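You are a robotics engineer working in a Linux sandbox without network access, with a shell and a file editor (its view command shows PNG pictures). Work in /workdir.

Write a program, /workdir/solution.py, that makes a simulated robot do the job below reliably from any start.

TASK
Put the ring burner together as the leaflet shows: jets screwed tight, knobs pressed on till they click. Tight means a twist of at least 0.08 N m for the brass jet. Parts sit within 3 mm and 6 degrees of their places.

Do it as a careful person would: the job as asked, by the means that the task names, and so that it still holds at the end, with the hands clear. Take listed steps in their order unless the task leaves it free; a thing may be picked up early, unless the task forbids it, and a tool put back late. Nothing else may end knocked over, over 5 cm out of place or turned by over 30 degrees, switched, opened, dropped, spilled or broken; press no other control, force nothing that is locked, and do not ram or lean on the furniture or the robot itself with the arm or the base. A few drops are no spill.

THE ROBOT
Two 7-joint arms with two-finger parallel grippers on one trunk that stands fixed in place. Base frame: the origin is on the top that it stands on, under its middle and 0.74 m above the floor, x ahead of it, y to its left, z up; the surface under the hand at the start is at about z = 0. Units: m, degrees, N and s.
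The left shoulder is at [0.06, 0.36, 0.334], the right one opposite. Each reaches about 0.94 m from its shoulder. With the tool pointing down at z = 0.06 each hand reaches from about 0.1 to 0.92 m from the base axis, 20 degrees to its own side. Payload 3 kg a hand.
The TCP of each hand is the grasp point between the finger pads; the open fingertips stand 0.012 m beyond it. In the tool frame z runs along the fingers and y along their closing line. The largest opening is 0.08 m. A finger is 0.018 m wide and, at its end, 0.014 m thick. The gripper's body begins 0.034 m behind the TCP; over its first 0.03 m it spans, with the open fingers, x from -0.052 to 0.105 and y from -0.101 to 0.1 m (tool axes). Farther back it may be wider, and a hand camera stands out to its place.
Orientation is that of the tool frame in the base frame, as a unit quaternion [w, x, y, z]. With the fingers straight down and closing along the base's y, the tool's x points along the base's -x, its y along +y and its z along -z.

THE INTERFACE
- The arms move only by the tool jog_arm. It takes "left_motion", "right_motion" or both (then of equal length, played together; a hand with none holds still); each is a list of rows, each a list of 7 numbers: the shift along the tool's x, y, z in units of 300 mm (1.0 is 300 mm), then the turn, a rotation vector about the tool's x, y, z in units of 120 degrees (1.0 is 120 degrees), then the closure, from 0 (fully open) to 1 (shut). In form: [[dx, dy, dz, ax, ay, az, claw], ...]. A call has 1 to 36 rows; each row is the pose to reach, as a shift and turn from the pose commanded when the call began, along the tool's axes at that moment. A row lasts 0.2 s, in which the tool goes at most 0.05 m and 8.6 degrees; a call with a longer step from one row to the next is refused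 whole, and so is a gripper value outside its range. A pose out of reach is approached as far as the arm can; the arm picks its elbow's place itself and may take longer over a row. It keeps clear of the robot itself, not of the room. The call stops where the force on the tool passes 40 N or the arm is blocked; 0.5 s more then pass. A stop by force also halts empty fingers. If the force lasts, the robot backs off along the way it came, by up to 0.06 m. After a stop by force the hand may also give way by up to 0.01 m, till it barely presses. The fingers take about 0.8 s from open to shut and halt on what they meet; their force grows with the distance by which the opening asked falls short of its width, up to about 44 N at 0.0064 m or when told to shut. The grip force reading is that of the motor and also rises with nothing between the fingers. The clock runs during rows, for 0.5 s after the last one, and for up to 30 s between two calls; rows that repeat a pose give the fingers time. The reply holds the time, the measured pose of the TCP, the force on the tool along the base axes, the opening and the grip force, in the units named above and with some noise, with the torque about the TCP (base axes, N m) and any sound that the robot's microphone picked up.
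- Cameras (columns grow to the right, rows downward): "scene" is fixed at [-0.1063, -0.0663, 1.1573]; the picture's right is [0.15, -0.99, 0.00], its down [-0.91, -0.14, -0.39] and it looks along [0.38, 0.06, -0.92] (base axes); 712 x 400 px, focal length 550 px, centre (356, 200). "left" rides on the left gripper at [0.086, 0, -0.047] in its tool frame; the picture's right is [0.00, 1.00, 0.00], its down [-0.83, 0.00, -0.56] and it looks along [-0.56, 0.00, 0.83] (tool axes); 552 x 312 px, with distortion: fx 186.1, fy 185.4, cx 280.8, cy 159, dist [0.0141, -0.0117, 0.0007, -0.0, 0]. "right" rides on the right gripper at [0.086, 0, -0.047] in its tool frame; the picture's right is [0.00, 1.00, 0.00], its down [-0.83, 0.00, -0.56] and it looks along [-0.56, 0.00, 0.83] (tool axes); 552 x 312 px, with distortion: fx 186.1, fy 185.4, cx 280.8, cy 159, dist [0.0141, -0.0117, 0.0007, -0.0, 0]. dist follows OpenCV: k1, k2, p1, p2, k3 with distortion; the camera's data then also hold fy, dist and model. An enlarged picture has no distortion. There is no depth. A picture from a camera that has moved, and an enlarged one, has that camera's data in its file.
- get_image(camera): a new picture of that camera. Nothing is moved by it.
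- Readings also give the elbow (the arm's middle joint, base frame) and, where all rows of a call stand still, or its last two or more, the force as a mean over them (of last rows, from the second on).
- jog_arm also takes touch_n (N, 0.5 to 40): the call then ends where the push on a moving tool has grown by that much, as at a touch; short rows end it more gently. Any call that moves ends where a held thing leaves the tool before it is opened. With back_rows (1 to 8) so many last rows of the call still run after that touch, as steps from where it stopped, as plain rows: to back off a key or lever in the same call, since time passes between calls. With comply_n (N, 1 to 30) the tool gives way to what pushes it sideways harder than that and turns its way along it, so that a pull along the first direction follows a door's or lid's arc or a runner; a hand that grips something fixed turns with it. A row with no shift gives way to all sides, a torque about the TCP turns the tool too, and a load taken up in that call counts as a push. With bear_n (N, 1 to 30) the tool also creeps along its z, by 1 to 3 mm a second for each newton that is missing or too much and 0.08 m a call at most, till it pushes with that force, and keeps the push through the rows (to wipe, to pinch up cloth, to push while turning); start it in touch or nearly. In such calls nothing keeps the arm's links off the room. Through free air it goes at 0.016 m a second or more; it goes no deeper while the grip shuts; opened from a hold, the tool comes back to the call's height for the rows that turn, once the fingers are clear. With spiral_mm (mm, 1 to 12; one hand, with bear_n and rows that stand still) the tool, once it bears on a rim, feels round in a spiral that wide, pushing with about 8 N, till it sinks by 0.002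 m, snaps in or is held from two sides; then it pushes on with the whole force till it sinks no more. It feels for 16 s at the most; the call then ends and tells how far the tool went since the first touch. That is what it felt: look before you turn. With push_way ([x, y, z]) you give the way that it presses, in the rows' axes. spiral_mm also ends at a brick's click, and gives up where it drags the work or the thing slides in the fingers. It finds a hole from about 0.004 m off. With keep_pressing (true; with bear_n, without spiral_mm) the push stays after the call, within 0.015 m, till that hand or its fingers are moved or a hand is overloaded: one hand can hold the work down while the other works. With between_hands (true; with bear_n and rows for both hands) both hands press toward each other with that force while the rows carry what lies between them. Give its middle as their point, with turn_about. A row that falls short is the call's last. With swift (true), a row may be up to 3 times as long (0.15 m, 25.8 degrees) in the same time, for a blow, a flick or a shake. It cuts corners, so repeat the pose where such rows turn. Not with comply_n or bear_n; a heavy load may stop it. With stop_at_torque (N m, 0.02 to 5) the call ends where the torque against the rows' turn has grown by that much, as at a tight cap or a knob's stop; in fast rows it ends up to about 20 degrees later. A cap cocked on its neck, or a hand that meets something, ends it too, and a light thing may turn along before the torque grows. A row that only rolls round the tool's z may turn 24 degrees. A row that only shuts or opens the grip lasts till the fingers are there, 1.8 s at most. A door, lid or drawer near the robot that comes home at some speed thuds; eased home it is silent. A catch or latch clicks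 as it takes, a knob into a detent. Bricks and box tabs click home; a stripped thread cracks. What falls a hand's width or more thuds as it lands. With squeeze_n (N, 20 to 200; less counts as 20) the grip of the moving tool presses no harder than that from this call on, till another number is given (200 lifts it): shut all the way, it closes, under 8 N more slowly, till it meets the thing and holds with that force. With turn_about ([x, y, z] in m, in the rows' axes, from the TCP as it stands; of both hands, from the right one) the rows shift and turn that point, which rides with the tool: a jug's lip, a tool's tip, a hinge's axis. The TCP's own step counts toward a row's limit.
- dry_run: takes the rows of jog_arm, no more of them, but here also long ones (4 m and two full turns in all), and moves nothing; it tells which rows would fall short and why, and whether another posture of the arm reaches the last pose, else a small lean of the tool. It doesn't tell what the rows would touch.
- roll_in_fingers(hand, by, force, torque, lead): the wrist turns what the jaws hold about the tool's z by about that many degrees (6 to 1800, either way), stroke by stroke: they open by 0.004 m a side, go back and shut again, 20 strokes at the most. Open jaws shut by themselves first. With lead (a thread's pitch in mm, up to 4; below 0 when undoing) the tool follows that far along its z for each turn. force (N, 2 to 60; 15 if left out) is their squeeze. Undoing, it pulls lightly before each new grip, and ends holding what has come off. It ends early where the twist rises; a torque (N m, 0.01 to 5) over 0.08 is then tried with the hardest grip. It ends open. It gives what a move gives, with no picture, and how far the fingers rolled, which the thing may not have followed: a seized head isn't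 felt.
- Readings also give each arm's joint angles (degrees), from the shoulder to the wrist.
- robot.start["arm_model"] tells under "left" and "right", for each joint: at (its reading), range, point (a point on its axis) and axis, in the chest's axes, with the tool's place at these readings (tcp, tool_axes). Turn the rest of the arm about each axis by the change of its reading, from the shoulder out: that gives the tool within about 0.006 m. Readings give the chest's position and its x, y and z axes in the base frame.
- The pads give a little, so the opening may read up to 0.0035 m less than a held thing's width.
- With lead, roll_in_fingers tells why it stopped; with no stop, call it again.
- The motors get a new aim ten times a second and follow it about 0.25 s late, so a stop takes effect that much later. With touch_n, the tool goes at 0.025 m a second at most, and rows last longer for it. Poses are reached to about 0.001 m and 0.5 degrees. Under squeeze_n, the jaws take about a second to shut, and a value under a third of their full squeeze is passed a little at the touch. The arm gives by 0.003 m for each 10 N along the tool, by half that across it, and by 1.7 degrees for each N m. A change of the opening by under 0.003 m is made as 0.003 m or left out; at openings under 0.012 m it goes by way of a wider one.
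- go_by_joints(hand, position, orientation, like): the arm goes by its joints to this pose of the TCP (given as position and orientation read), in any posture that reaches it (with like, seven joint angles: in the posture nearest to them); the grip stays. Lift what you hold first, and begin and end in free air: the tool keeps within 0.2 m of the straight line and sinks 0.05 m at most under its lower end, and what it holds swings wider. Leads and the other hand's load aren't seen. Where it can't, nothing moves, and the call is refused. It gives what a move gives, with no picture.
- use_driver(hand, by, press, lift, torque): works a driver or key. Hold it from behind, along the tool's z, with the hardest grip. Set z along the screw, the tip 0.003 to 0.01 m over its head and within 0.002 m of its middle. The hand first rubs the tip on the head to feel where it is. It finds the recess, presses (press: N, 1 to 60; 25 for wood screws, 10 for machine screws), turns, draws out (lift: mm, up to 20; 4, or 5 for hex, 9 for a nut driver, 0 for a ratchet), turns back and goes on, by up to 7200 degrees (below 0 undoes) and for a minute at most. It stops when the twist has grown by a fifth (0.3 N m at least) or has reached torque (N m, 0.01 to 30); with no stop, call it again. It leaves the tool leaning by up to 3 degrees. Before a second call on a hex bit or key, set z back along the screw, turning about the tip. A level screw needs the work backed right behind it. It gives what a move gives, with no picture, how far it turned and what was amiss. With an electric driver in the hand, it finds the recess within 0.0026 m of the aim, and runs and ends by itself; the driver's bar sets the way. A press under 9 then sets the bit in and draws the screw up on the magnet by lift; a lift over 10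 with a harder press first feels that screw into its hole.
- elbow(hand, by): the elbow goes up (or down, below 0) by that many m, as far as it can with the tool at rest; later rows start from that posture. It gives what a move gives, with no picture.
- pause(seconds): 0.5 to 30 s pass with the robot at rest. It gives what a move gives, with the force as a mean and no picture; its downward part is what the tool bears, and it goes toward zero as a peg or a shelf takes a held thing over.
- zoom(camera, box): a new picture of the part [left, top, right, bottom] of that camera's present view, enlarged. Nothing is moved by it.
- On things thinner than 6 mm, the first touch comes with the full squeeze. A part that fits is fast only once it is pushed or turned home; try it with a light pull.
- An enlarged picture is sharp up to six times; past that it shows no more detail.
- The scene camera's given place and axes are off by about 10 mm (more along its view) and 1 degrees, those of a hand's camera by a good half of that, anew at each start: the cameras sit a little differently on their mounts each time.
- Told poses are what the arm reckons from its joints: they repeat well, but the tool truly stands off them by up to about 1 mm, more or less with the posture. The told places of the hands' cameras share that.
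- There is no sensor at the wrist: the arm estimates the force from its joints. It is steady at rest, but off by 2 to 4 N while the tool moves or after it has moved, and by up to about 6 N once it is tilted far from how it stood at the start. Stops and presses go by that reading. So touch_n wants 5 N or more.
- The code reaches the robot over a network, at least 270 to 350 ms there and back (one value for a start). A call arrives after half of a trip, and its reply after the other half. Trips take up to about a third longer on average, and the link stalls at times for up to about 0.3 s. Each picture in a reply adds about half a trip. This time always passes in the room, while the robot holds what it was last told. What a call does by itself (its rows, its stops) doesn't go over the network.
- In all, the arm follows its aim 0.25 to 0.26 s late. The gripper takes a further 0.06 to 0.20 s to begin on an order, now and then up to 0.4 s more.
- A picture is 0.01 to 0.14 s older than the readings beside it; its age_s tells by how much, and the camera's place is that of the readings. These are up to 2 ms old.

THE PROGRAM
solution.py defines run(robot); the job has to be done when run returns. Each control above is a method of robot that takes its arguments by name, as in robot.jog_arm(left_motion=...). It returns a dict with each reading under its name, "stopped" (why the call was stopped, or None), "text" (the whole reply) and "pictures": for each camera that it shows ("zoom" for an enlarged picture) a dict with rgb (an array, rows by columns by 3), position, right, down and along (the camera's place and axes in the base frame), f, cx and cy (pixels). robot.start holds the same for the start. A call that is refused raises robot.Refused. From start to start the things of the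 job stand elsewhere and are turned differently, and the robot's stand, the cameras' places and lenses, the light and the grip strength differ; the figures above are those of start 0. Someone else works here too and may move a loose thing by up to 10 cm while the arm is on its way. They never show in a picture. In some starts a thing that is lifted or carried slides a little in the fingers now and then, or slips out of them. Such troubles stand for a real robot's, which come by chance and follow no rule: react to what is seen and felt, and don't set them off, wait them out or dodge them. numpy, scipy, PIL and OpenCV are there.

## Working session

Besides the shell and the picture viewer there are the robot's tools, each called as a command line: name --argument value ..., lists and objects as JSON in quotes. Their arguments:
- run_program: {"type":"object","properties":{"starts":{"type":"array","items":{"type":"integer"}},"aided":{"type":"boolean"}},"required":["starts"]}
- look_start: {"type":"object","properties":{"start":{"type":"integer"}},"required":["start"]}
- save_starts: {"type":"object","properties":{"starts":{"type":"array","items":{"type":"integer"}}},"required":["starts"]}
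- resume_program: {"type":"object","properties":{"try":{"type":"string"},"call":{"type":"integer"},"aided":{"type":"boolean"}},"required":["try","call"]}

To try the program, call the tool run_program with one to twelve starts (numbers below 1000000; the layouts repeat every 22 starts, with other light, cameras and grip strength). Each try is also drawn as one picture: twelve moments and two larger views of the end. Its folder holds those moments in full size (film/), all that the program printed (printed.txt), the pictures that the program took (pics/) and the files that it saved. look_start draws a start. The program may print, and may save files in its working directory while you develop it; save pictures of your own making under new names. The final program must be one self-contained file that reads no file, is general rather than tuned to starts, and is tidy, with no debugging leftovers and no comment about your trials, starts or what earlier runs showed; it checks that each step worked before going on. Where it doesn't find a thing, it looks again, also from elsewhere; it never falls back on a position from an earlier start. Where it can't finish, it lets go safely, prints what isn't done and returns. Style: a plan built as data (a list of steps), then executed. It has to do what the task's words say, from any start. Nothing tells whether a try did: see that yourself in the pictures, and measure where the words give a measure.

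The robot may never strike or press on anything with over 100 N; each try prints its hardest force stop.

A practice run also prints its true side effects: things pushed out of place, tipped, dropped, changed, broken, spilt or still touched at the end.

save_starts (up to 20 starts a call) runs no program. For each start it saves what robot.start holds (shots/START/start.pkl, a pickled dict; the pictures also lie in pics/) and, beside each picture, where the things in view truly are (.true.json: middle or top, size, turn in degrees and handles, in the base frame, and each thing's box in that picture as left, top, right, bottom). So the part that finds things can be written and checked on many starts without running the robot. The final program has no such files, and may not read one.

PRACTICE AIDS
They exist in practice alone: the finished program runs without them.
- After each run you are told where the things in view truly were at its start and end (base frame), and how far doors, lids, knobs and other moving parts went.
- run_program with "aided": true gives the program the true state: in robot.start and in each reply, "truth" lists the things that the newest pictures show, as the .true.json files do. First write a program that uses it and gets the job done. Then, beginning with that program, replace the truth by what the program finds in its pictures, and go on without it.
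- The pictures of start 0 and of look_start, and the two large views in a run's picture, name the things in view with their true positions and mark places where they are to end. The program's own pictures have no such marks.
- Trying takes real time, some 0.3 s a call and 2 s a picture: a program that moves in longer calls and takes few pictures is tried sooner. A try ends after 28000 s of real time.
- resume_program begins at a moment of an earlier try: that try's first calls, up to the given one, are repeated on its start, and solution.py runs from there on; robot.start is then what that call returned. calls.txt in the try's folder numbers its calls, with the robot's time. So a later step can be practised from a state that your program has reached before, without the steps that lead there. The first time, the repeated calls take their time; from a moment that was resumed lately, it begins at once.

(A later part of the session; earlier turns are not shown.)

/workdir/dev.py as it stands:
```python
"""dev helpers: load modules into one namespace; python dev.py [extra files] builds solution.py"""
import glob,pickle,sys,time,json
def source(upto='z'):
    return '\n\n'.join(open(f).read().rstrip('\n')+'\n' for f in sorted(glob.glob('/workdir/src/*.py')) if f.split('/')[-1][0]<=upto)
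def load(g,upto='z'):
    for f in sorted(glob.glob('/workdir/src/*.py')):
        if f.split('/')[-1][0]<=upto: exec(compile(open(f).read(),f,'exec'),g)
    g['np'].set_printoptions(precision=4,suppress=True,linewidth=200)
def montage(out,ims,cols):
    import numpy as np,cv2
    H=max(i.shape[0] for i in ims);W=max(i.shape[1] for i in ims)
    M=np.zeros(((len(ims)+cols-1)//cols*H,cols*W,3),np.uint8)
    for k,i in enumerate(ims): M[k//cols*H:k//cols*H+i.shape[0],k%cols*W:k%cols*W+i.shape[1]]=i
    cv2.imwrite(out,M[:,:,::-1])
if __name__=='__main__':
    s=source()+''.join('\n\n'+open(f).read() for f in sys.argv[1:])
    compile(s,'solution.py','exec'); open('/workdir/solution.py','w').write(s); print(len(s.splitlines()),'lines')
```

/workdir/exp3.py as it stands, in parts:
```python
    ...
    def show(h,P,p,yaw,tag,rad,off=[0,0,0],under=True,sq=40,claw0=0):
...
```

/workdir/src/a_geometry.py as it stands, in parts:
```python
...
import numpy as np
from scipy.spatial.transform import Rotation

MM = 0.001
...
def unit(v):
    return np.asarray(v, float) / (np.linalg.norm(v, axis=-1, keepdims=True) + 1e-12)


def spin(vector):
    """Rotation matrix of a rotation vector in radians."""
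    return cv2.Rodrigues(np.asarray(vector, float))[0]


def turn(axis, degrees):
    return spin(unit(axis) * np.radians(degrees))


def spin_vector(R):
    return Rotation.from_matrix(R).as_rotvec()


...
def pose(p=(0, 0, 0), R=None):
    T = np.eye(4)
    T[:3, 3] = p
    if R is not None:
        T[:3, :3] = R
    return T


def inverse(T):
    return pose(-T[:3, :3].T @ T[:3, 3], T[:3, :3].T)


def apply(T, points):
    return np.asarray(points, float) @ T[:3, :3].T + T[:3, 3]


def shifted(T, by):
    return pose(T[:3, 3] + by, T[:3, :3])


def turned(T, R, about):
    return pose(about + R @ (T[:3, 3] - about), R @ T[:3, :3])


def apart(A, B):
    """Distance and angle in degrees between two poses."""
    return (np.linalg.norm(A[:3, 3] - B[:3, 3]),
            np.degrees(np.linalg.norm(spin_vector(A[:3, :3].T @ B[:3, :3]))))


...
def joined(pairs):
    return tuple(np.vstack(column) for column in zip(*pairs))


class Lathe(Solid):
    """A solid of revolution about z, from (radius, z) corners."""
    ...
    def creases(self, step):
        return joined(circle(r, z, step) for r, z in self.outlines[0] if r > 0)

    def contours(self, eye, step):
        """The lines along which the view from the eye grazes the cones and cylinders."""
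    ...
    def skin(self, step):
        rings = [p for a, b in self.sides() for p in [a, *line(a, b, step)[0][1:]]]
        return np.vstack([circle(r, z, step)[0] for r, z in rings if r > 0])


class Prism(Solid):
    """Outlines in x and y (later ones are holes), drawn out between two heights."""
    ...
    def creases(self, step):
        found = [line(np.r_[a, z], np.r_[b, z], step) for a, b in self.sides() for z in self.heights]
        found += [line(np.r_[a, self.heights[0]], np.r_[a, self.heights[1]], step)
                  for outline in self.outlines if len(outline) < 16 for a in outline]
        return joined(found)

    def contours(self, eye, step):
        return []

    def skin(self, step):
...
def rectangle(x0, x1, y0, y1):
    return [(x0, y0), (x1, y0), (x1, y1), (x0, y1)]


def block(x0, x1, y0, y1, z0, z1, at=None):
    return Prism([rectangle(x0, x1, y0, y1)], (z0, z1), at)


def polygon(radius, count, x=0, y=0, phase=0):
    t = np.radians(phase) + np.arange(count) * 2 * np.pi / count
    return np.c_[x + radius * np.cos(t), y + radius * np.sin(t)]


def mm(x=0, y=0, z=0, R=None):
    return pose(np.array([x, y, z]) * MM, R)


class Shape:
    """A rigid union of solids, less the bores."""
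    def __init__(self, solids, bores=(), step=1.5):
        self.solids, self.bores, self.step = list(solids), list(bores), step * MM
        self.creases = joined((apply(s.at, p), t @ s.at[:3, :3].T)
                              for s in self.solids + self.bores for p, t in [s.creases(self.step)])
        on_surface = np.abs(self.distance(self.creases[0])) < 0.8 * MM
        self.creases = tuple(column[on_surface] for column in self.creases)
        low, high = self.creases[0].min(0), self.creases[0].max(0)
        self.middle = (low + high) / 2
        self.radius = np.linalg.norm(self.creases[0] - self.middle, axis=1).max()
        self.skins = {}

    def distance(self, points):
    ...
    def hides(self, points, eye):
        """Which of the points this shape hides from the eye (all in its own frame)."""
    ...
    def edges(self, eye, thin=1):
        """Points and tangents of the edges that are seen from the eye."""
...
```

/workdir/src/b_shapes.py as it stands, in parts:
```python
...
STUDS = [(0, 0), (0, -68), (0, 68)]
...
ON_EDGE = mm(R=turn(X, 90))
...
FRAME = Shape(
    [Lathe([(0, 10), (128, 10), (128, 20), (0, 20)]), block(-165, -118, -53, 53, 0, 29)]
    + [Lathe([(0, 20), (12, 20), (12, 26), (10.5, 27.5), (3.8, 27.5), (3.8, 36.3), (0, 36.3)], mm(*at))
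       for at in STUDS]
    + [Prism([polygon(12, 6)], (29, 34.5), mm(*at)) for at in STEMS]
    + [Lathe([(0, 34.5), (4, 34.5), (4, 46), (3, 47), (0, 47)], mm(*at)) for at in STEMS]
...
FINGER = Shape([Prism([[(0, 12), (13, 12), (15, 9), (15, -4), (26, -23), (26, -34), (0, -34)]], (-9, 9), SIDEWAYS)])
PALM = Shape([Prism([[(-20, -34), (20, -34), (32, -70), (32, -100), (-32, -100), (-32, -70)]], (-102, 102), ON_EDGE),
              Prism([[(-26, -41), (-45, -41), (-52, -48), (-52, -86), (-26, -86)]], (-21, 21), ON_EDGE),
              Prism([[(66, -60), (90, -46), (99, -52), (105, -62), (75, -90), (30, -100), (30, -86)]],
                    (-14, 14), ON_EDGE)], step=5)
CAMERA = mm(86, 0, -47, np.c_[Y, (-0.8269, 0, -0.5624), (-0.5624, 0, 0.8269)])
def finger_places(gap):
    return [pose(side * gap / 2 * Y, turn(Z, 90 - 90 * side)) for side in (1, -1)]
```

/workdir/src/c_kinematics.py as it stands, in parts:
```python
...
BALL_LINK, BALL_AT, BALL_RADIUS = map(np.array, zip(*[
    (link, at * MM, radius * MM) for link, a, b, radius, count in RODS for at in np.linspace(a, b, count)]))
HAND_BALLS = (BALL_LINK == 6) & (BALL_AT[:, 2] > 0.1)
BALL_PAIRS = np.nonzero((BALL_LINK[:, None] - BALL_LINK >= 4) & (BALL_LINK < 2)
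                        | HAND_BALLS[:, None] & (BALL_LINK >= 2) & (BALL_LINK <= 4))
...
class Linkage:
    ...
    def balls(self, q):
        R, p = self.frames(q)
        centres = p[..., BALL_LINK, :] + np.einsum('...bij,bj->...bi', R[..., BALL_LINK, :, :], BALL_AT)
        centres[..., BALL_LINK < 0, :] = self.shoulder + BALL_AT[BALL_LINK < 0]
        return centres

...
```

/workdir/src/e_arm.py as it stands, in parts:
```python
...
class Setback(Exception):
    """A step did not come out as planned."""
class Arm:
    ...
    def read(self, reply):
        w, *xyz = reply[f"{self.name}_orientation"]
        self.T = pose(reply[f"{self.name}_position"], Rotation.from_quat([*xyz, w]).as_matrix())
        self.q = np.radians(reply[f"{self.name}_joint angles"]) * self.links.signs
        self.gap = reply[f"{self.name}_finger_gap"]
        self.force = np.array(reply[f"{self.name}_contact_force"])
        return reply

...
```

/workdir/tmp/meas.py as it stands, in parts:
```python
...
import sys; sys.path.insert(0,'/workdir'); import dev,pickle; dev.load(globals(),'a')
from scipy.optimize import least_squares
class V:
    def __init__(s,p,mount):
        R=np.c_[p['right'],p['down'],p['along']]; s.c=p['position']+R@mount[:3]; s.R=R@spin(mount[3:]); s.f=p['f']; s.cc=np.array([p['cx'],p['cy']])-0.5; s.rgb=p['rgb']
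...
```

```bash
cd /workdir && cat > src/d_vision.py <<'E'
# ---------------------------------------------------------------- pictures

HUES = {"red": (-20, 9), "copper": (9, 30), "brass": (30, 60)}


def blurred(image, sigma):
    return cv2.GaussianBlur(image, (0, 0), sigma)


class View:
    """A picture of a hand camera, reduced to its edges and its colours."""

    def __init__(self, picture, arm):
        axes = Rotation.from_matrix(np.c_[picture["right"], picture["down"], picture["along"]]).as_matrix()
        self.told, self.arm, self.gap = pose(picture["position"], axes), arm, arm.gap
        self.tool = self.told @ inverse(CAMERA)
        self.focus, self.centre = picture["f"], np.array([picture["cx"], picture["cy"]]) - 0.5
        self.size = np.array(picture["rgb"].shape[1::-1])
        self.balls = arm.links.balls(arm.q)[~HAND_BALLS & (BALL_LINK >= 0)], BALL_RADIUS[~HAND_BALLS & (BALL_LINK >= 0)]
        image = blurred(picture["rgb"].astype(np.float32), 1.0)
        self.find_edges(image)
        self.find_colours(image)
        self.fields = {}

    def find_edges(self, image):
        across, down = (cv2.Sobel(image, -1, dx, 1 - dx, scale=1 / 8) for dx in (1, 0))
        xx, xy, yy = ((a * b).mean(2) for a, b in ((across, across), (across, down), (down, down)))
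        slope = np.sqrt((xx + yy + np.hypot(xx - yy, 2 * xy)) / 2)
        heading = np.arctan2(blurred(2 * xy, 1.0), blurred(xx - yy, 1.0)) / 2
        rows, columns = np.indices(slope.shape, np.float32)
        before, after, far_before, far_after = (
            cv2.remap(slope, columns + step * np.cos(heading), rows + step * np.sin(heading), cv2.INTER_LINEAR,
                      borderMode=cv2.BORDER_REPLICATE) for step in (-1, 1, -3, 3))
        light = np.sqrt(image.mean(2) + 10)
        sharpness = (slope - np.minimum(far_before, far_after)) / light
        grain = np.median(slope / light) + 0.01
        weight = np.clip((sharpness / grain - 1.5) / 4, 0, 1)
        ridge = (slope > before) & (slope >= after) & (weight > 0)
        ridge[:3] = ridge[-3:] = ridge[:, :3] = ridge[:, -3:] = False
        self.headings, self.weights = heading[ridge], weight[ridge]
        offset = (before - after)[ridge] / (2 * (before + after - 2 * slope)[ridge])
        self.edgels = np.c_[columns[ridge] + offset * np.cos(self.headings), rows[ridge] + offset * np.sin(self.headings)]

    def find_colours(self, image):
        hue, saturation, value = cv2.split(cv2.cvtColor(image, cv2.COLOR_RGB2HSV))
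        hue = (hue + 180) % 360 - 180
        vivid = (saturation > 0.42) & (saturation * value > 14)
        self.colours = {name: vivid & (hue >= low) & (hue < high) for name, (low, high) in HUES.items()}
        self.colours["grey"] = ~vivid
        around = cv2.morphologyEx(value, cv2.MORPH_CLOSE, np.ones((51, 51), np.uint8))
        self.colours["black"] = ~vivid & (value < 0.5 * around)
E
cat > vdev.py <<'E'
import sys; sys.path.insert(0,'/workdir')
import dev,pickle,time,types; dev.load(globals())
class Rb:
    class Refused(Exception): pass
def mkview(p,arms):
    p=dict(p); p['rgb']=cv2.imdecode(p['rgb'],1) if p['rgb'].ndim<3 else p['rgb']; a=arms[p['hand']]; a.T,a.q,a.gap=p['T'],p['q'],p['gap']
    v=View(p,a); v.rgb=p['rgb']; v.tag=p['tag']; v.p=p; return v
def survey(s,tags=None):
    d=pickle.load(open(f'/workdir/data/survey{s}.pkl','rb')); r=Rb(); r.start=d['start']; arms={h:Arm(r,h) for h in('left','right')}
    return r,arms,[mkview(p,arms) for p in d['log'] if tags is None or p['tag'] in tags],d['truth']
def bright(im,sc=1):
    im=(255*np.clip(im/np.percentile(im,99.5),0,1)**0.75).astype(np.uint8)
    return cv2.resize(im,None,fx=sc,fy=sc,interpolation=cv2.INTER_CUBIC) if sc!=1 else im
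E
cat > tmp/t4.py <<'E'
exec(open('/workdir/vdev.py').read())
ims=[]
for s,i in [(19,5),(4,8),(9,4),(13,5),(10,29),(12,13)]:
    r,arms,V,tr=survey(s); v=V[i]; e=np.zeros(v.rgb.shape,np.uint8)
    for n,c in (('red',(120,0,0)),('copper',(120,60,0)),('brass',(100,100,0)),('black',(0,0,120))): e[v.colours[n]]=c
    u=np.round(v.edgels).astype(int); e[u[:,1],u[:,0]]=(v.weights*255)[:,None]; ims+=[bright(v.rgb),e]; print(len(u))
dev.montage('tmp/a.png',ims,4)
E
python tmp/t4.py
```

```text
5861
6641
6567
4474
10658
6377
```

View /workdir/tmp/a.png

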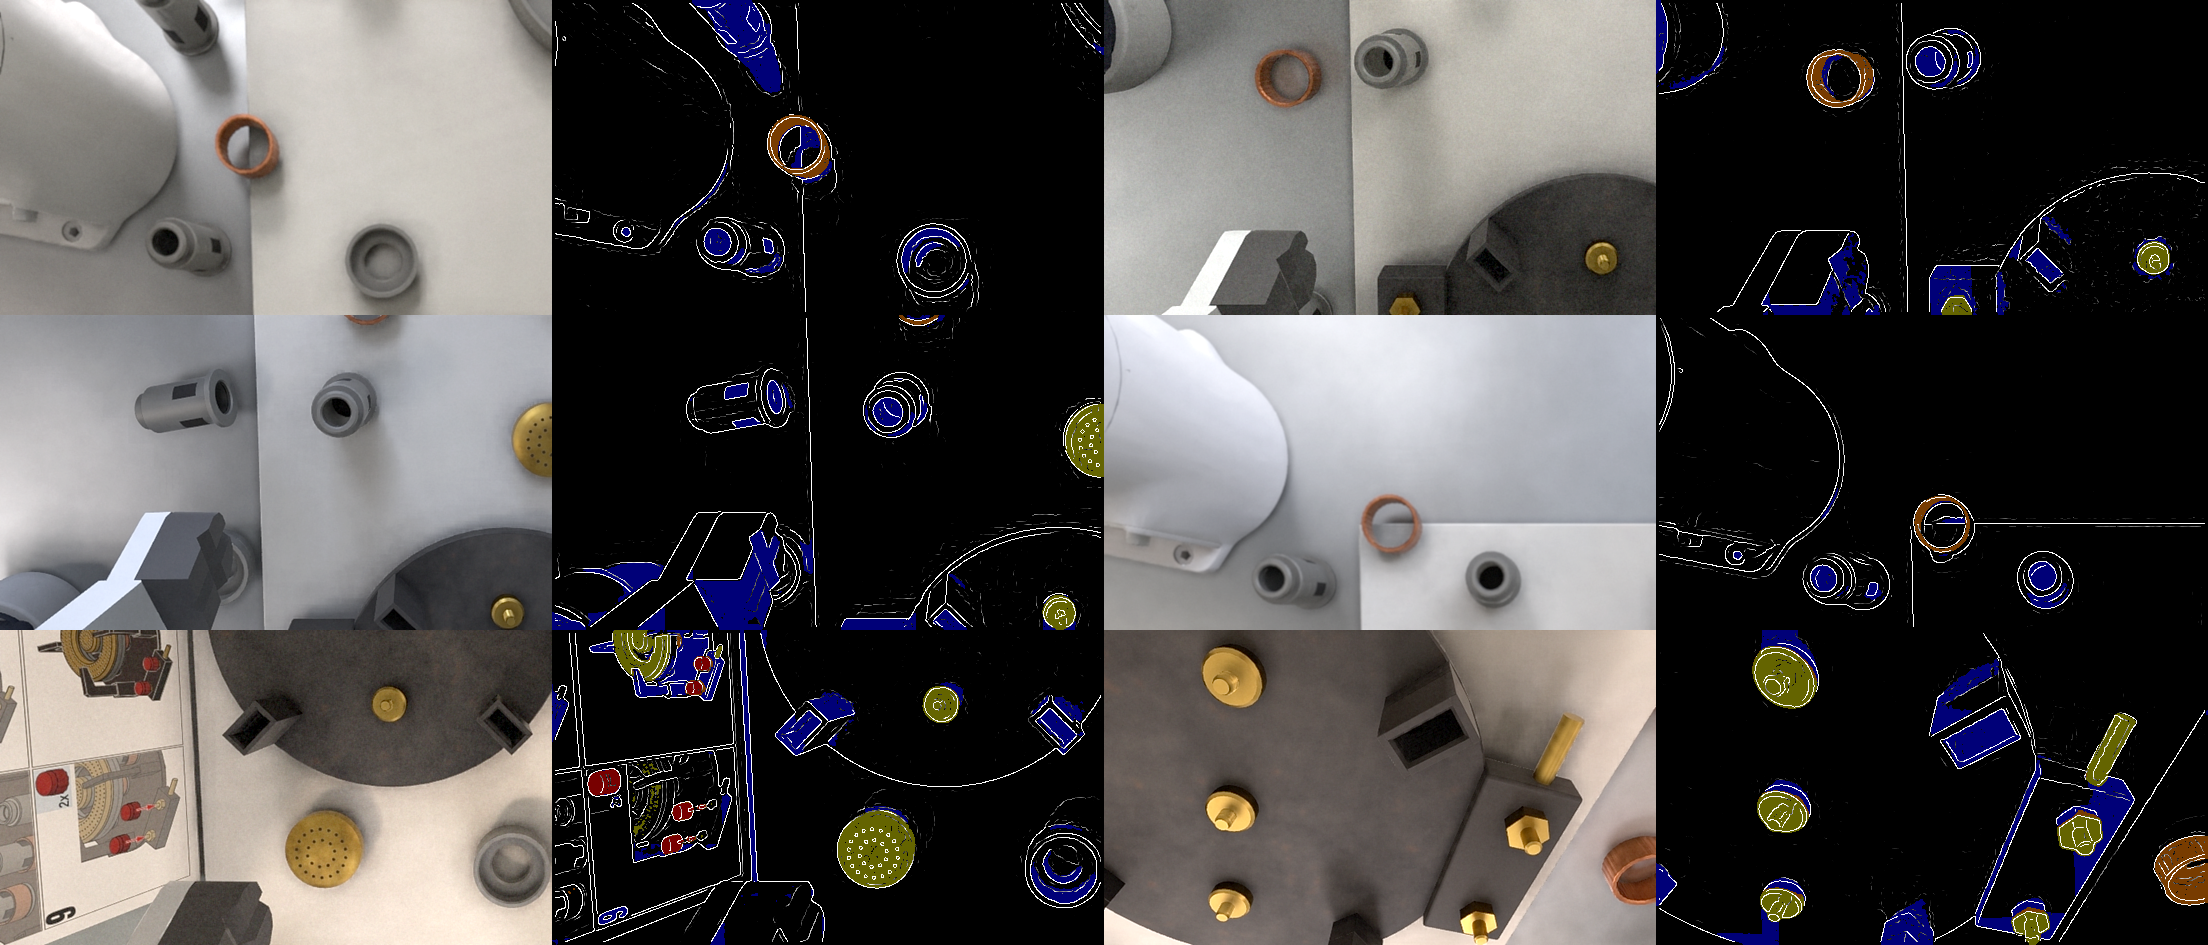

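```bash
cd /workdir && python - <<'E'
s=open('src/a_geometry.py').read()
s=s.replace('''        self.skins = {}
''','''        self.skins, self.sketches = {}, {}
''')
s+='''
    def sketch(self, eye):
        """Fewer points of the edges, as seen from about the eye."""
        way = eye - self.middle
        key = (*np.round(5 * unit(way)), np.round(2 * np.log(np.linalg.norm(way))))
        if key not in self.sketches:
            self.sketches[key] = self.edges(self.middle + unit(key[:3]) * np.exp(key[3] / 2),
                                            thin=max(1, len(self.creases[0]) // 300))
        return self.sketches[key]
'''
open('src/a_geometry.py','w').write(s)
s=open('src/a_geometry.py').read()
s=s.replace("from scipy.spatial.transform import Rotation","from scipy.optimize import least_squares\nfrom scipy.spatial import cKDTree\nfrom scipy.spatial.transform import Rotation")
open('src/a_geometry.py','w').write(s)
s=open('src/d_vision.py').read()
s=s.replace('''        self.balls = arm.links.balls(arm.q)[~HAND_BALLS & (BALL_LINK >= 0)], BALL_RADIUS[~HAND_BALLS & (BALL_LINK >= 0)]
''','''        self.hand = [(FINGER, self.tool @ T) for T in finger_places(arm.gap)] + [(PALM, self.tool)]
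        self.balls = arm.links.balls(arm.q)[UPPER_BALLS]
''')
s+='''
    @property
    def camera(self):
        return self.told @ self.arm.mount

    @property
    def eye(self):
        return self.camera[:3, 3]

    def project(self, points):
        seen = apply(inverse(self.camera), points)
        return self.centre + self.focus * seen[..., :2] / np.maximum(seen[..., 2:], 5 * MM)

    def cast(self, pixels, height):
        """The points at that height which the pixels show."""
        rays = np.insert((pixels - self.centre) / self.focus, 2, 1, axis=-1) @ self.camera[:3, :3].T
        return self.eye + rays * (height - self.eye[2]) / np.minimum(rays[..., 2:], -0.05)

    def scale(self, point):
        """Pixels for each metre at the point."""
        return self.focus / np.linalg.norm(point - self.eye)

    def holds(self, points, border=4):
        pixels = self.project(points)
        return np.all((pixels >= border) & (pixels < self.size - border), axis=-1)

    def sees(self, points, bodies):
        """Which points are in the picture and not behind the bodies or the robot."""
        seen = self.holds(points)
        way, far = unit(points - self.eye), np.linalg.norm(points - self.eye, axis=1)
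        along = np.clip(way @ (self.balls - self.eye).T, 0, far[:, None])
        misses = np.linalg.norm(self.eye + along[..., None] * way[:, None] - self.balls, axis=2)
        seen &= (misses > BALL_RADIUS[UPPER_BALLS]).all(1)
        for shape, T in self.hand + list(bodies):
            back = inverse(T)
            seen[seen] = ~shape.hides(apply(back, points[seen]), apply(back, self.eye))
        return seen

    def outline(self, shape, T, bodies):
        """Points and tangents, in the shape's frame, of those of its edges that this picture can show."""
        thin = max(1, int(2.5 / (shape.step * self.scale(apply(T, shape.middle)))))
        points, tangents = shape.edges(apply(inverse(T), self.eye), thin)
        seen = self.sees(apply(T, points), bodies)
        return points[seen], tangents[seen]

    def draw(self, T, points, tangents):
        """Pixels and normals' headings of a shape's edge points."""
        pixels = self.project(apply(T, points))
        way = self.project(apply(T, points + 0.1 * MM * tangents)) - pixels
        return pixels, np.arctan2(-way[:, 0], way[:, 1])

    def field(self, cell):
        """The edges on a grid of that many pixels, as complex numbers with their doubled heading."""
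        if cell not in self.fields:
            grid = np.zeros((*self.size[::-1], 2), np.float32)
            columns, rows = np.round(self.edgels).astype(int).T
            grid[rows, columns] = self.weights[:, None] * np.c_[np.cos(2 * self.headings), np.sin(2 * self.headings)]
            sigma = 0.3 + 0.6 * cell
            grid = (2.7 * sigma * blurred(grid, sigma))[::cell, ::cell] @ np.array([1, 1j], np.complex64)
            self.fields[cell] = np.pad(grid / np.maximum(1, np.abs(grid)), 1)
        return self.fields[cell]

    def answers(self, pixels, headings, cell, shifts=np.zeros((1, 2), int)):
        """How well the picture bears out each edge point (columns) at each shift on the grid (rows)."""
        field = self.field(cell)
        at = np.clip(np.round(pixels / cell).astype(int) + 1 + shifts[:, None], 0, np.array(field.shape[::-1]) - 1)
        return (field[at[..., 1], at[..., 0]] * np.exp(-2j * headings).astype(np.complex64)).real

    def slide(self, shape, T, reach):
        """The best level shift of a pose within reach, and its score."""
        middle = apply(T, shape.middle)
        cell = max(1, int(round(1.5 * MM * self.scale(middle))))
        steps = np.arange(-1 - int(reach * self.scale(middle) / cell), 2 + int(reach * self.scale(middle) / cell))
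        shifts = np.stack(np.meshgrid(steps, steps), -1).reshape(-1, 2)
        scores = self.answers(*self.draw(T, *shape.sketch(apply(inverse(T), self.eye))), cell, shifts).mean(1)
        return shifted(T, self.cast(self.project(middle) + cell * shifts[scores.argmax()], middle[2]) - middle), scores.max()

    def equations(self, shape, T, outline, reach):
        """Normal equations for the step of a pose (shift, turn about the middle) onto the nearest edges."""
        pixels, headings = self.draw(T, *outline)
        points, middle = apply(T, outline[0]), apply(T, shape.middle)
        scale = self.scale(middle)
        reach, spacing = max(reach * scale, 1.3), max(shape.step * scale, 2.5)
        near = np.all((self.edgels > pixels.min(0) - reach) & (self.edgels < pixels.max(0) + reach), axis=1)
        edgels, seen_headings = self.edgels[near], self.headings[near]
        lever = 1.2 * np.hypot(reach, spacing)
        tree = cKDTree(np.c_[pixels, lever * np.cos(2 * headings), lever * np.sin(2 * headings)])
        _, index = tree.query(np.c_[edgels, lever * np.cos(2 * seen_headings), lever * np.sin(2 * seen_headings)], 4)
        normals = np.stack([np.cos(headings), np.sin(headings)], -1)
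        offsets = edgels[:, None] - pixels[index]
        errors = np.sum(offsets * normals[index], axis=2)
        aside = np.sqrt(np.maximum(np.sum(offsets ** 2, axis=2) - errors ** 2, 0))
        misfit = (errors / reach) ** 2 + (aside / spacing) ** 4 + (np.sin(seen_headings[:, None] - headings[index]) / 0.5) ** 2
        best = np.arange(len(index)), misfit.argmin(1)
        weights = self.weights[near] * np.maximum(1 - misfit[best], 0) ** 2 / (20 * (0.1 + (0.1 * MM * scale) ** 2))
        slopes = np.stack([np.sum((self.project(points + 1e-5 * way) - pixels) * normals, axis=1) / 1e-5
                           for way in np.eye(3)], -1)
        J = np.c_[slopes, np.cross(points - middle, slopes)][index[best]]
        return J.T @ (J * weights[:, None]), J.T @ (weights * errors[best])


def certainty(shift, degrees, axes=np.eye(3)):
    """The information matrix of a pose known to so many mm and degrees along and about the axes."""
    spread = np.r_[np.broadcast_to(shift, 3) * MM, np.radians(np.broadcast_to(degrees, 3))]
    frame = np.kron(np.eye(2), axes)
    return frame @ np.diag(spread ** -2.0) @ frame.T


def offset(shape, T, origin):
    """The step, as shift of the middle and turn, from the pose origin to T."""
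    return np.r_[apply(T, shape.middle) - apply(origin, shape.middle), spin_vector(T[:3, :3] @ origin[:3, :3].T)]


def fit(shape, T, views, prior, bodies=(), expected=None, reaches=(3, 2, 1.4, 1, 0.7, 0.5)):
    """Draws a pose onto the edges in the views; the prior holds it to the expected one. Also gives its information."""
    expected = T if expected is None else expected
    for count, reach in enumerate(np.repeat(reaches, 2)):
        if count % 6 == 0:
            outlines = [(view, view.outline(shape, T, bodies)) for view in views]
        H, g = prior.copy(), -prior @ offset(shape, T, expected)
        for view, outline in outlines:
            if len(outline[0]) > 12:
                more_H, more_g = view.equations(shape, T, outline, reach * MM)
                H, g = H + more_H, g + more_g
        step = np.linalg.solve(H, g)
        T = shifted(turned(T, spin(step[3:]), apply(T, shape.middle)), step[:3])
    return T, H


def agreement(shape, T, views, bodies=(), colour=None):
    """The share of a shape's edges that the views bear out, and how many times over they take it in."""
    hits = total = cover = 0.0
    for view in views:
        points, tangents = shape.edges(apply(inverse(T), view.eye), thin=2)
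        seen = view.sees(apply(T, points), bodies)
        if seen.sum() > 5:
            cell = max(1, int(round(0.45 * MM * view.scale(apply(T, shape.middle)))))
            answers = np.maximum(view.answers(*view.draw(T, points[seen], tangents[seen]), cell), 0)
            hits += answers.sum() * (tint(shape, T, view, bodies, colour) if colour else 1)
            total += seen.sum()
            cover += seen.mean()
    return hits / max(total, 1), cover


def tint(shape, T, view, bodies, colour):
    """The share of the shape's visible surface that has the colour."""
    points = shape.skin()[::max(1, len(shape.skin()) // 150)]
    points = apply(T, points[~shape.hides(points, apply(inverse(T), view.eye))])
    columns, rows = np.round(view.project(points[view.sees(points, bodies)])).astype(int).T
    return min(1.0, view.colours[colour][rows, columns].mean() / 0.65) if len(rows) else 1.0


def calibrate(arm, views, frame_at):
    """Sets the arm's camera mount from several views of the frame, and gives the frame's pose."""
    seen, weights = [], []
    for view in views:
        T, H = fit(FRAME, view.slide(FRAME, frame_at, 25 * MM)[0], [view], certainty(10, 2))
        if agreement(FRAME, T, [view])[0] > 0.2:
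            seen.append((view.told, inverse(view.camera) @ T))
            weights.append(np.linalg.cholesky(np.linalg.inv(np.linalg.inv(H) + np.linalg.inv(certainty(0.4, 0.06)))).T)
    if len(seen) < 3:
        raise Setback(f"the {arm.name} camera did not make out the frame")

    def unpack(x):
        return pose(x[:3], spin(x[3:6])), pose(frame_at[:3, 3] + x[6:9], spin(x[9] * Z) @ frame_at[:3, :3])

    def residuals(x):
        mount, frame = unpack(x)
        return np.concatenate([W @ offset(FRAME, told @ mount @ T, frame) for (told, T), W in zip(seen, weights)]
                              + [x[:3] / (6 * MM), x[3:6] / 0.015, x[8:9] / (0.4 * MM)])

    arm.mount, frame_at = unpack(least_squares(residuals, np.zeros(10), x_scale=MM, loss="soft_l1", f_scale=2).x)
    return frame_at
'''
open('src/d_vision.py','w').write(s)
s=open('src/c_kinematics.py').read()
s=s.replace("BALL_PAIRS = ","UPPER_BALLS = (BALL_LINK >= 0) & (BALL_LINK <= 4)\nBALL_PAIRS = ")
open('src/c_kinematics.py','w').write(s)
E
cat >> vdev.py <<'E'
def overlay(v,items,sc=2,bodies=()):
    im=bright(v.rgb,sc).copy()
    for sh,T,*c in items:
        p,t=sh.edges(apply(inverse(T),v.eye)); P=apply(T,p); P=P[v.sees(P,bodies)]; u=(v.project(P)+0.5)*sc-0.5
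        for a in np.round(u).astype(int): im[a[1]:a[1]+1+(sc>2),a[0]:a[0]+1+(sc>2)]=c[0] if c else (0,255,0)
    return im
def crop(v,sh,T,size=300,extra=(),bodies=()):
    m=apply(T,sh.middle); c=v.project(m); r=sh.radius*v.scale(m)*1.25
    sc=int(max(1,min(6,round(size/2/r)))); im=overlay(v,[(sh,T),*extra],sc,bodies); c=(np.clip(c,0,v.size)*sc).astype(int)+size; im=cv2.copyMakeBorder(im,size,size,size,size,cv2.BORDER_CONSTANT)
    return im[c[1]-size//2:c[1]+size//2,c[0]-size//2:c[0]+size//2].copy()
def fy(tr): return [t for t in tr if t['name']=='burner frame'][0]['centre'][1]
def vec(T): return np.r_[T[:3,3]*1000,np.degrees(spin_vector(T[:3,:3]))].round(2)
E
cat > tmp/t5.py <<'E'
exec(open('/workdir/vdev.py').read())
for s in map(int,sys.argv[1:]):
    r,arms,V,tr=survey(s,['calib']); ims=[]
    for h,a in arms.items():
        vs=[v for v in V if v.arm is a]; t=time.time()
        F=calibrate(a,vs,pose((0.385,fy(tr)-0.006,0.01),turn(Z,1))); m1=vec(a.mount); F=calibrate(a,vs,F)
        print(s,h,m1,vec(a.mount),vec(shifted(F,(-.38,-fy(tr),-.01))),round(time.time()-t,1))
        for v in vs:
            T,H=fit(FRAME,F,[v],certainty(10,2)); 
            if len(sys.argv)==2: print('   ',vec(inverse(F)@T),np.round(agreement(FRAME,T,[v]),2),(np.sqrt(np.diag(np.linalg.inv(H)))*np.repeat([1000,57],3)).round(2))
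            ims.append(overlay(v,[(FRAME,T)]))
dev.montage('tmp/a.png',[ims[i] for i in(0,4,6,8)],2)
E
python tmp/t5.py 0; python -c "
import numpy as np;m=np.load('/workdir/tmp/mount0r.npy');print(m[:3]*1000,np.degrees(m[3:]))"
```

```text
0 left [ 0.01 -2.34 -4.21 -0.01 -1.13  1.13] [-2.68 -1.77 -5.05  0.17 -0.5   0.59] [ 0.15 -0.26  0.12  0.    0.   -0.41] 1.9
    [-0.21 -0.4   0.46 -0.28  0.03 -0.13] [0.44 0.68] [0.04 0.05 0.09 0.05 0.05 0.03]
    [ 0.01  0.07  0.11  0.02 -0.22 -0.04] [0.46 0.67] [0.04 0.06 0.09 0.04 0.05 0.03]
    [ 0.39  0.07  0.55 -0.34 -0.61  0.18] [0.39 0.46] [0.04 0.07 0.1  0.05 0.05 0.03]
    [-0.1   0.15 -0.24 -0.04 -0.16  0.02] [0.46 0.75] [0.05 0.04 0.06 0.04 0.05 0.03]
    [ 0.37  0.06  0.11  0.13 -0.12  0.  ] [0.41 0.55] [0.05 0.06 0.12 0.11 0.07 0.04]
0 right [ 1.56 -0.36 -0.16 -0.12  0.26 -0.13] [ 1.32 -1.1  -1.74 -0.03  0.44  0.01] [ 0.3  -0.4  -0.63  0.    0.    0.36] 1.8
    [ 0.38  0.29  0.07  0.28 -0.18 -0.02] [0.46 0.67] [0.04 0.04 0.07 0.05 0.05 0.03]
    [-0.17  0.55  0.31  0.23 -0.5  -0.15] [0.45 0.77] [0.04 0.05 0.08 0.04 0.04 0.02]
    [ 0.34 -0.02  0.45 -0.08 -0.62  0.15] [0.45 0.78] [0.04 0.05 0.09 0.04 0.04 0.03]
    [ 0.14 -0.07 -0.66  0.11 -0.17 -0.07] [0.49 0.75] [0.04 0.04 0.06 0.04 0.05 0.03]
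    [ 0.16  0.16 -0.04 -0.06 -0.18 -0.04] [0.38 0.56] [0.05 0.06 0.12 0.11 0.08 0.04]
[ 1.86387731 -0.38571269 -0.45420256] [0.1631951  0.31451691 0.13873987]
```

View /workdir/tmp/a.png

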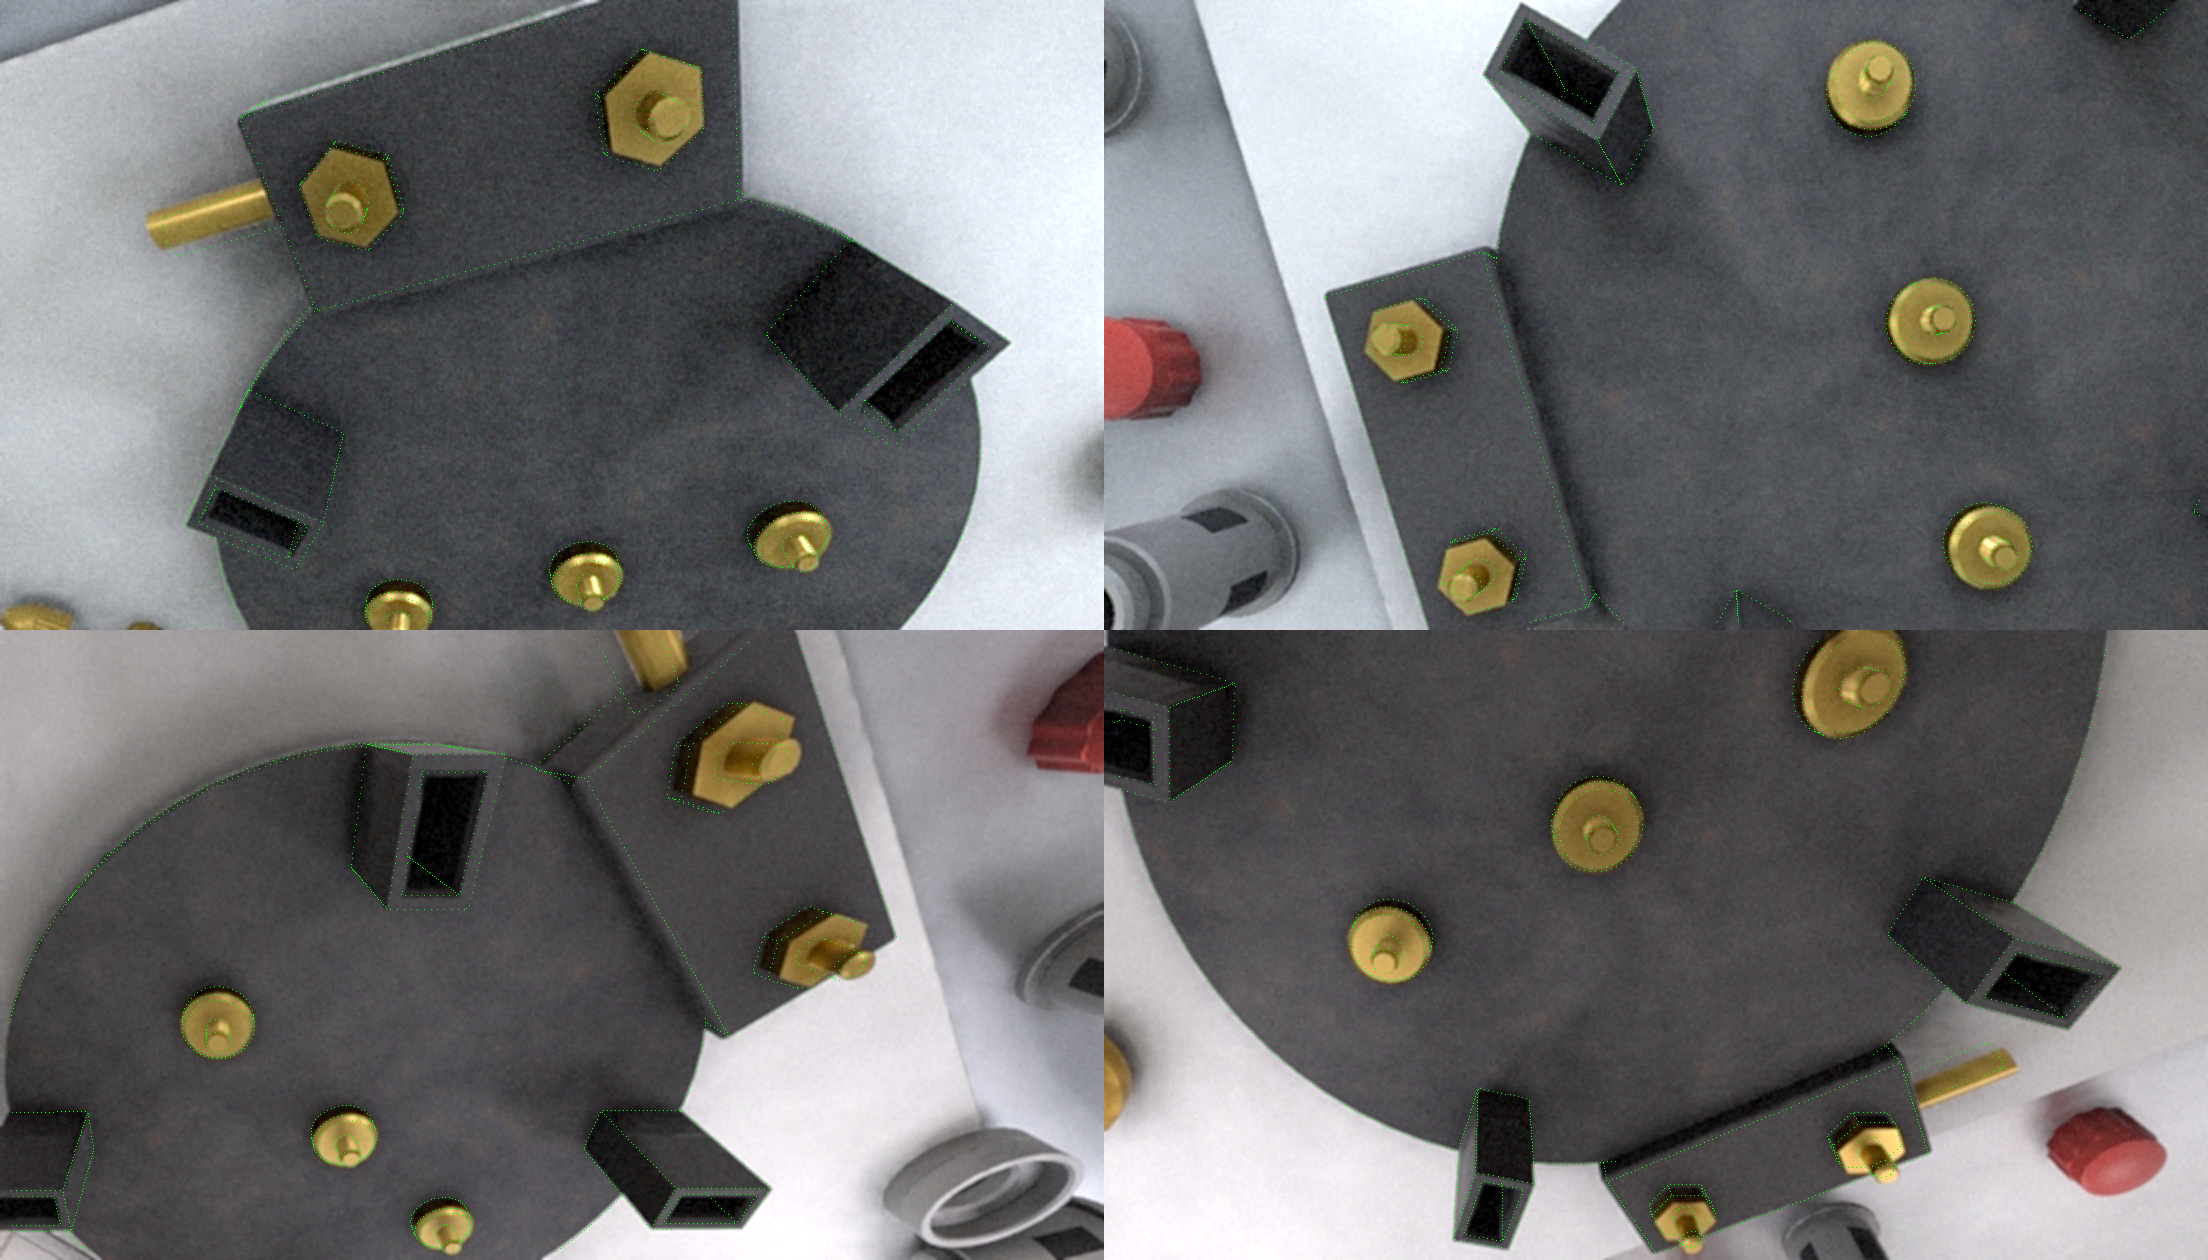

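```bash
cd /workdir && python - <<'E'
s=open('src/d_vision.py').read()
a=s.index("    def equations(");b=s.index("def certainty")
s=s[:a]+'''    def matches(self, shape, T, outline, reach):
        """Pairs the picture's edges with a shape's: the outline's index, the error in pixels, the weight, the slope."""
        pixels, headings = self.draw(T, *outline)
        points, scale = apply(T, outline[0]), self.scale(apply(T, shape.middle))
        reach, spacing = max(reach * scale, 1.3), max(shape.step * scale, 2.5)
        near = np.all((self.edgels > pixels.min(0) - reach) & (self.edgels < pixels.max(0) + reach), axis=1)
        edgels, found = self.edgels[near], self.headings[near]
        lever = 1.2 * np.hypot(reach, spacing)
        tree = cKDTree(np.c_[pixels, lever * np.cos(2 * headings), lever * np.sin(2 * headings)])
        index = tree.query(np.c_[edgels, lever * np.cos(2 * found), lever * np.sin(2 * found)], 4)[1]
        normals = np.c_[np.cos(headings), np.sin(headings)]
        offsets = edgels[:, None] - pixels[index]
        errors = np.sum(offsets * normals[index], axis=2)
        aside = np.maximum(np.sum(offsets ** 2, axis=2) - errors ** 2, 0) / spacing ** 2
        misfit = (errors / reach) ** 2 + aside ** 2 + (2 * np.sin(found[:, None] - headings[index])) ** 2
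        best = np.arange(len(index)), misfit.argmin(1)
        weights = self.weights[near] * np.maximum(1 - misfit[best], 0) ** 2 / (2 + 20 * (0.1 * MM * scale) ** 2)
        slopes = np.stack([np.sum((self.project(points + 1e-5 * way) - pixels) * normals, axis=1) / 1e-5
                           for way in np.eye(3)], -1)
        return index[best], errors[best], weights, slopes[index[best]]


'''+s[b:]
a=s.index("def fit(");b=s.index("def agreement")
s=s[:a]+'''def fit(shape, T, views, prior, bodies=(), expected=None, reaches=(3, 1.6, 0.9, 0.5)):
    """Draws a pose onto the views' edges while the prior holds it to the expected one; also gives its information."""
    expected, drawn_at = T if expected is None else expected, None
    for reach in reaches:
        for _ in range(6):
            if drawn_at is None or apart(T, drawn_at)[0] > 3 * MM or apart(T, drawn_at)[1] > 4:
                outlines, drawn_at = [(view, view.outline(shape, T, bodies)) for view in views], T
            H, g = prior.copy(), -prior @ offset(shape, T, expected)
            for view, outline in outlines:
                if len(outline[0]) > 12:
                    index, errors, weights, slopes = view.matches(shape, T, outline, reach * MM)
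                    J = np.c_[slopes, np.cross((outline[0][index] - shape.middle) @ T[:3, :3].T, slopes)]
                    H, g = H + J.T @ (J * weights[:, None]), g + J.T @ (weights * errors)
            step = 1.3 * np.linalg.solve(H, g)
            T = shifted(turned(T, spin(step[3:]), apply(T, shape.middle)), step[:3])
            if np.linalg.norm(step[:3]) + shape.radius * np.linalg.norm(step[3:]) < 0.08 * reach * MM:
                break
    return T, H


'''+s[b:]
s=s.replace("[view], certainty(10, 2))","[view], certainty(10, 2), reaches=(5, 3, 1.6, 0.9, 0.5))")
open('src/d_vision.py','w').write(s)
E
cat >> vdev.py <<'E'
def tune(make,par,free,obs,reaches=(1.5,1.0,0.7,0.5,0.4),sig=1.0):
    """obs: list of dict(views,T,prior,expected,bodies). refines named dims (mm) of make(**par)"""
    par=dict(par)
    def alledges(sh,eye):
        f=[(apply(s.at,p),t@s.at[:3,:3].T) for s in sh.solids+sh.bores for p,t in [s.creases(0.2*MM)]]
        return joined(f)
    for reach in reaches:
        sh=make(**par); alts=[]
        for k in free:
            q=dict(par); q[k]+=0.05; alts.append(make(**q))
        base=alledges(sh,None); tb=cKDTree(np.c_[base[0],base[1]*2e-3])
        fine=[alledges(a,None) for a in alts]; trees=[cKDTree(np.c_[p,t*2e-3]) for p,t in fine]
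        n=len(free); A=np.eye(n)/sig**2; B=np.zeros(n); rs=[]
        for o in obs:
            T,_=fit(sh,o['T'],o['views'],o['prior'],o.get('bodies',()),o.get('expected'),reaches=(reach,)); o['T']=T
            H=np.zeros((6+n,6+n)); g=np.zeros(6+n); H[:6,:6]=o['prior']
            if o.get('expected') is not None: g[:6]=-o['prior']@offset(sh,T,o['expected'])
            for v in o['views']:
                P,Tn=v.outline(sh,T,o.get('bodies',()))
                if len(P)<13: continue
                i,e,w,sl=v.matches(sh,T,(P,Tn),reach*MM); J=np.zeros((len(i),6+n)); J[:,:3]=sl; J[:,3:6]=np.cross((P[i]-sh.middle)@T[:3,:3].T,sl)
                eye=apply(inverse(T),v.eye); F=np.c_[P,Tn*2e-3]; oncrease=tb.query(F)[0]<0.25*MM
                for k,a in enumerate(alts):
                    j=trees[k].query(F)[1]; D=fine[k][0][j]-P; tt=fine[k][1][j]
                    if not oncrease.all():
                        c=[(apply(s.at,p),t@s.at[:3,:3].T) for s in a.solids for p,t in s.contours(apply(s.back,eye),sh.step)]
                        if c:
                            cp,ct=joined(c); j=cKDTree(cp).query(P[~oncrease])[1]; D[~oncrease]=cp[j]-P[~oncrease]; tt[~oncrease]=ct[j]
                    D-=tt*np.sum(D*tt,1)[:,None]; D[np.linalg.norm(D,axis=1)>0.12*MM]=0
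                    J[:,6+k]=np.sum((D[i]@T[:3,:3].T)*sl,1)/0.05
                H+=J.T@(J*w[:,None]); g+=J.T@(w*e); rs.append((np.sum(w*e**2),w.sum()))
            K=H[6:,:6]@np.linalg.inv(H[:6,:6]); A+=H[6:,6:]-K@H[:6,6:]; B+=g[6:]-K@g[:6]
        x=np.linalg.solve(A,B)*1.3
        for k,d in zip(free,x): par[k]=round(float(par[k]+d),2)
        rs=np.sum(rs,0); print(reach,'rms',round(np.sqrt(rs[0]/rs[1]),3),'w',round(rs[1]),' '.join(f'{k}={par[k]}' for k in free),flush=True)
    return par
E
cat > tmp/t6.py <<'E'
exec(open('/workdir/vdev.py').read())
def make(R=128,p0=10,p1=20,bx0=-165,bx1=-118,by=53,bz=29,br=12,b1=26,br2=10.5,b2=27.5,pr=3.8,pz=36.3,sx=-143,sy=34,nr=12,nz=34.5,sr=4,sz=47,kr=112.7,ka=15.3,kb=9.3,ia=11,ib=5.3,kz=62,qx=-143,qz=20,qr=5,qy=88):
    return Shape([Lathe([(0,p0),(R,p0),(R,p1),(0,p1)]),block(bx0,bx1,-by,by,0,bz)]
    +[Lathe([(0,p1),(br,p1),(br,b1),(br2,b2),(pr,b2),(pr,pz),(0,pz)],mm(*at)) for at in STUDS]
    +[Prism([polygon(nr,6)],(bz,nz),mm(sx,y)) for y in(-sy,sy)]
    +[Lathe([(0,nz),(sr,nz),(sr,sz-1),(sr-1,sz),(0,sz)],mm(sx,y)) for y in(-sy,sy)]
    +[Prism([rectangle(-ka,ka,-kb,kb),rectangle(-ia,ia,-ib,ib)],(p1,kz),mm(R=turn(Z,b))@mm(kr)) for b in(45,-45,135,-135)]
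    +[Lathe([(0,by),(qr,by),(qr,qy),(0,qy)],mm(qx,0,qz)@ON_EDGE)])
import inspect
par={k:v.default for k,v in inspect.signature(make).parameters.items()}; par.update(sx=-144,ia=11.5,ib=5.8,qx=-144,qz=21)
obs=[]
for s in (0,3,5,9,12,16):
    r,arms,V,tr=survey(s,['calib'])
    for h,a in arms.items():
        vs=[v for v in V if v.arm is a]; F=calibrate(a,vs,pose((0.38,fy(tr),0.01)))
        obs+=[dict(views=[v],T=F,prior=certainty(10,2)) for v in vs]
par=tune(make,par,[k for k in par if k!='b2'],obs,reaches=(2,1.5,1.2,1,0.8,0.6,0.6,0.6))
E
time python tmp/t6.py
```

```text
Traceback (most recent call last):
  File "/workdir/tmp/t6.py", line 15, in <module>
    vs=[v for v in V if v.arm is a]; F=calibrate(a,vs,pose((0.38,fy(tr),0.01)))
                                       ~~~~~~~~~^^^^^^^^^^^^^^^^^^^^^^^^^^^^^^^
  File "/workdir/src/d_vision.py", line 216, in calibrate
    raise Setback(f"the {arm.name} camera did not make out the frame")
Setback: the left camera did not make out the frame

real	0m7.958s
user	0m7.979s
sys	0m0.224s
```

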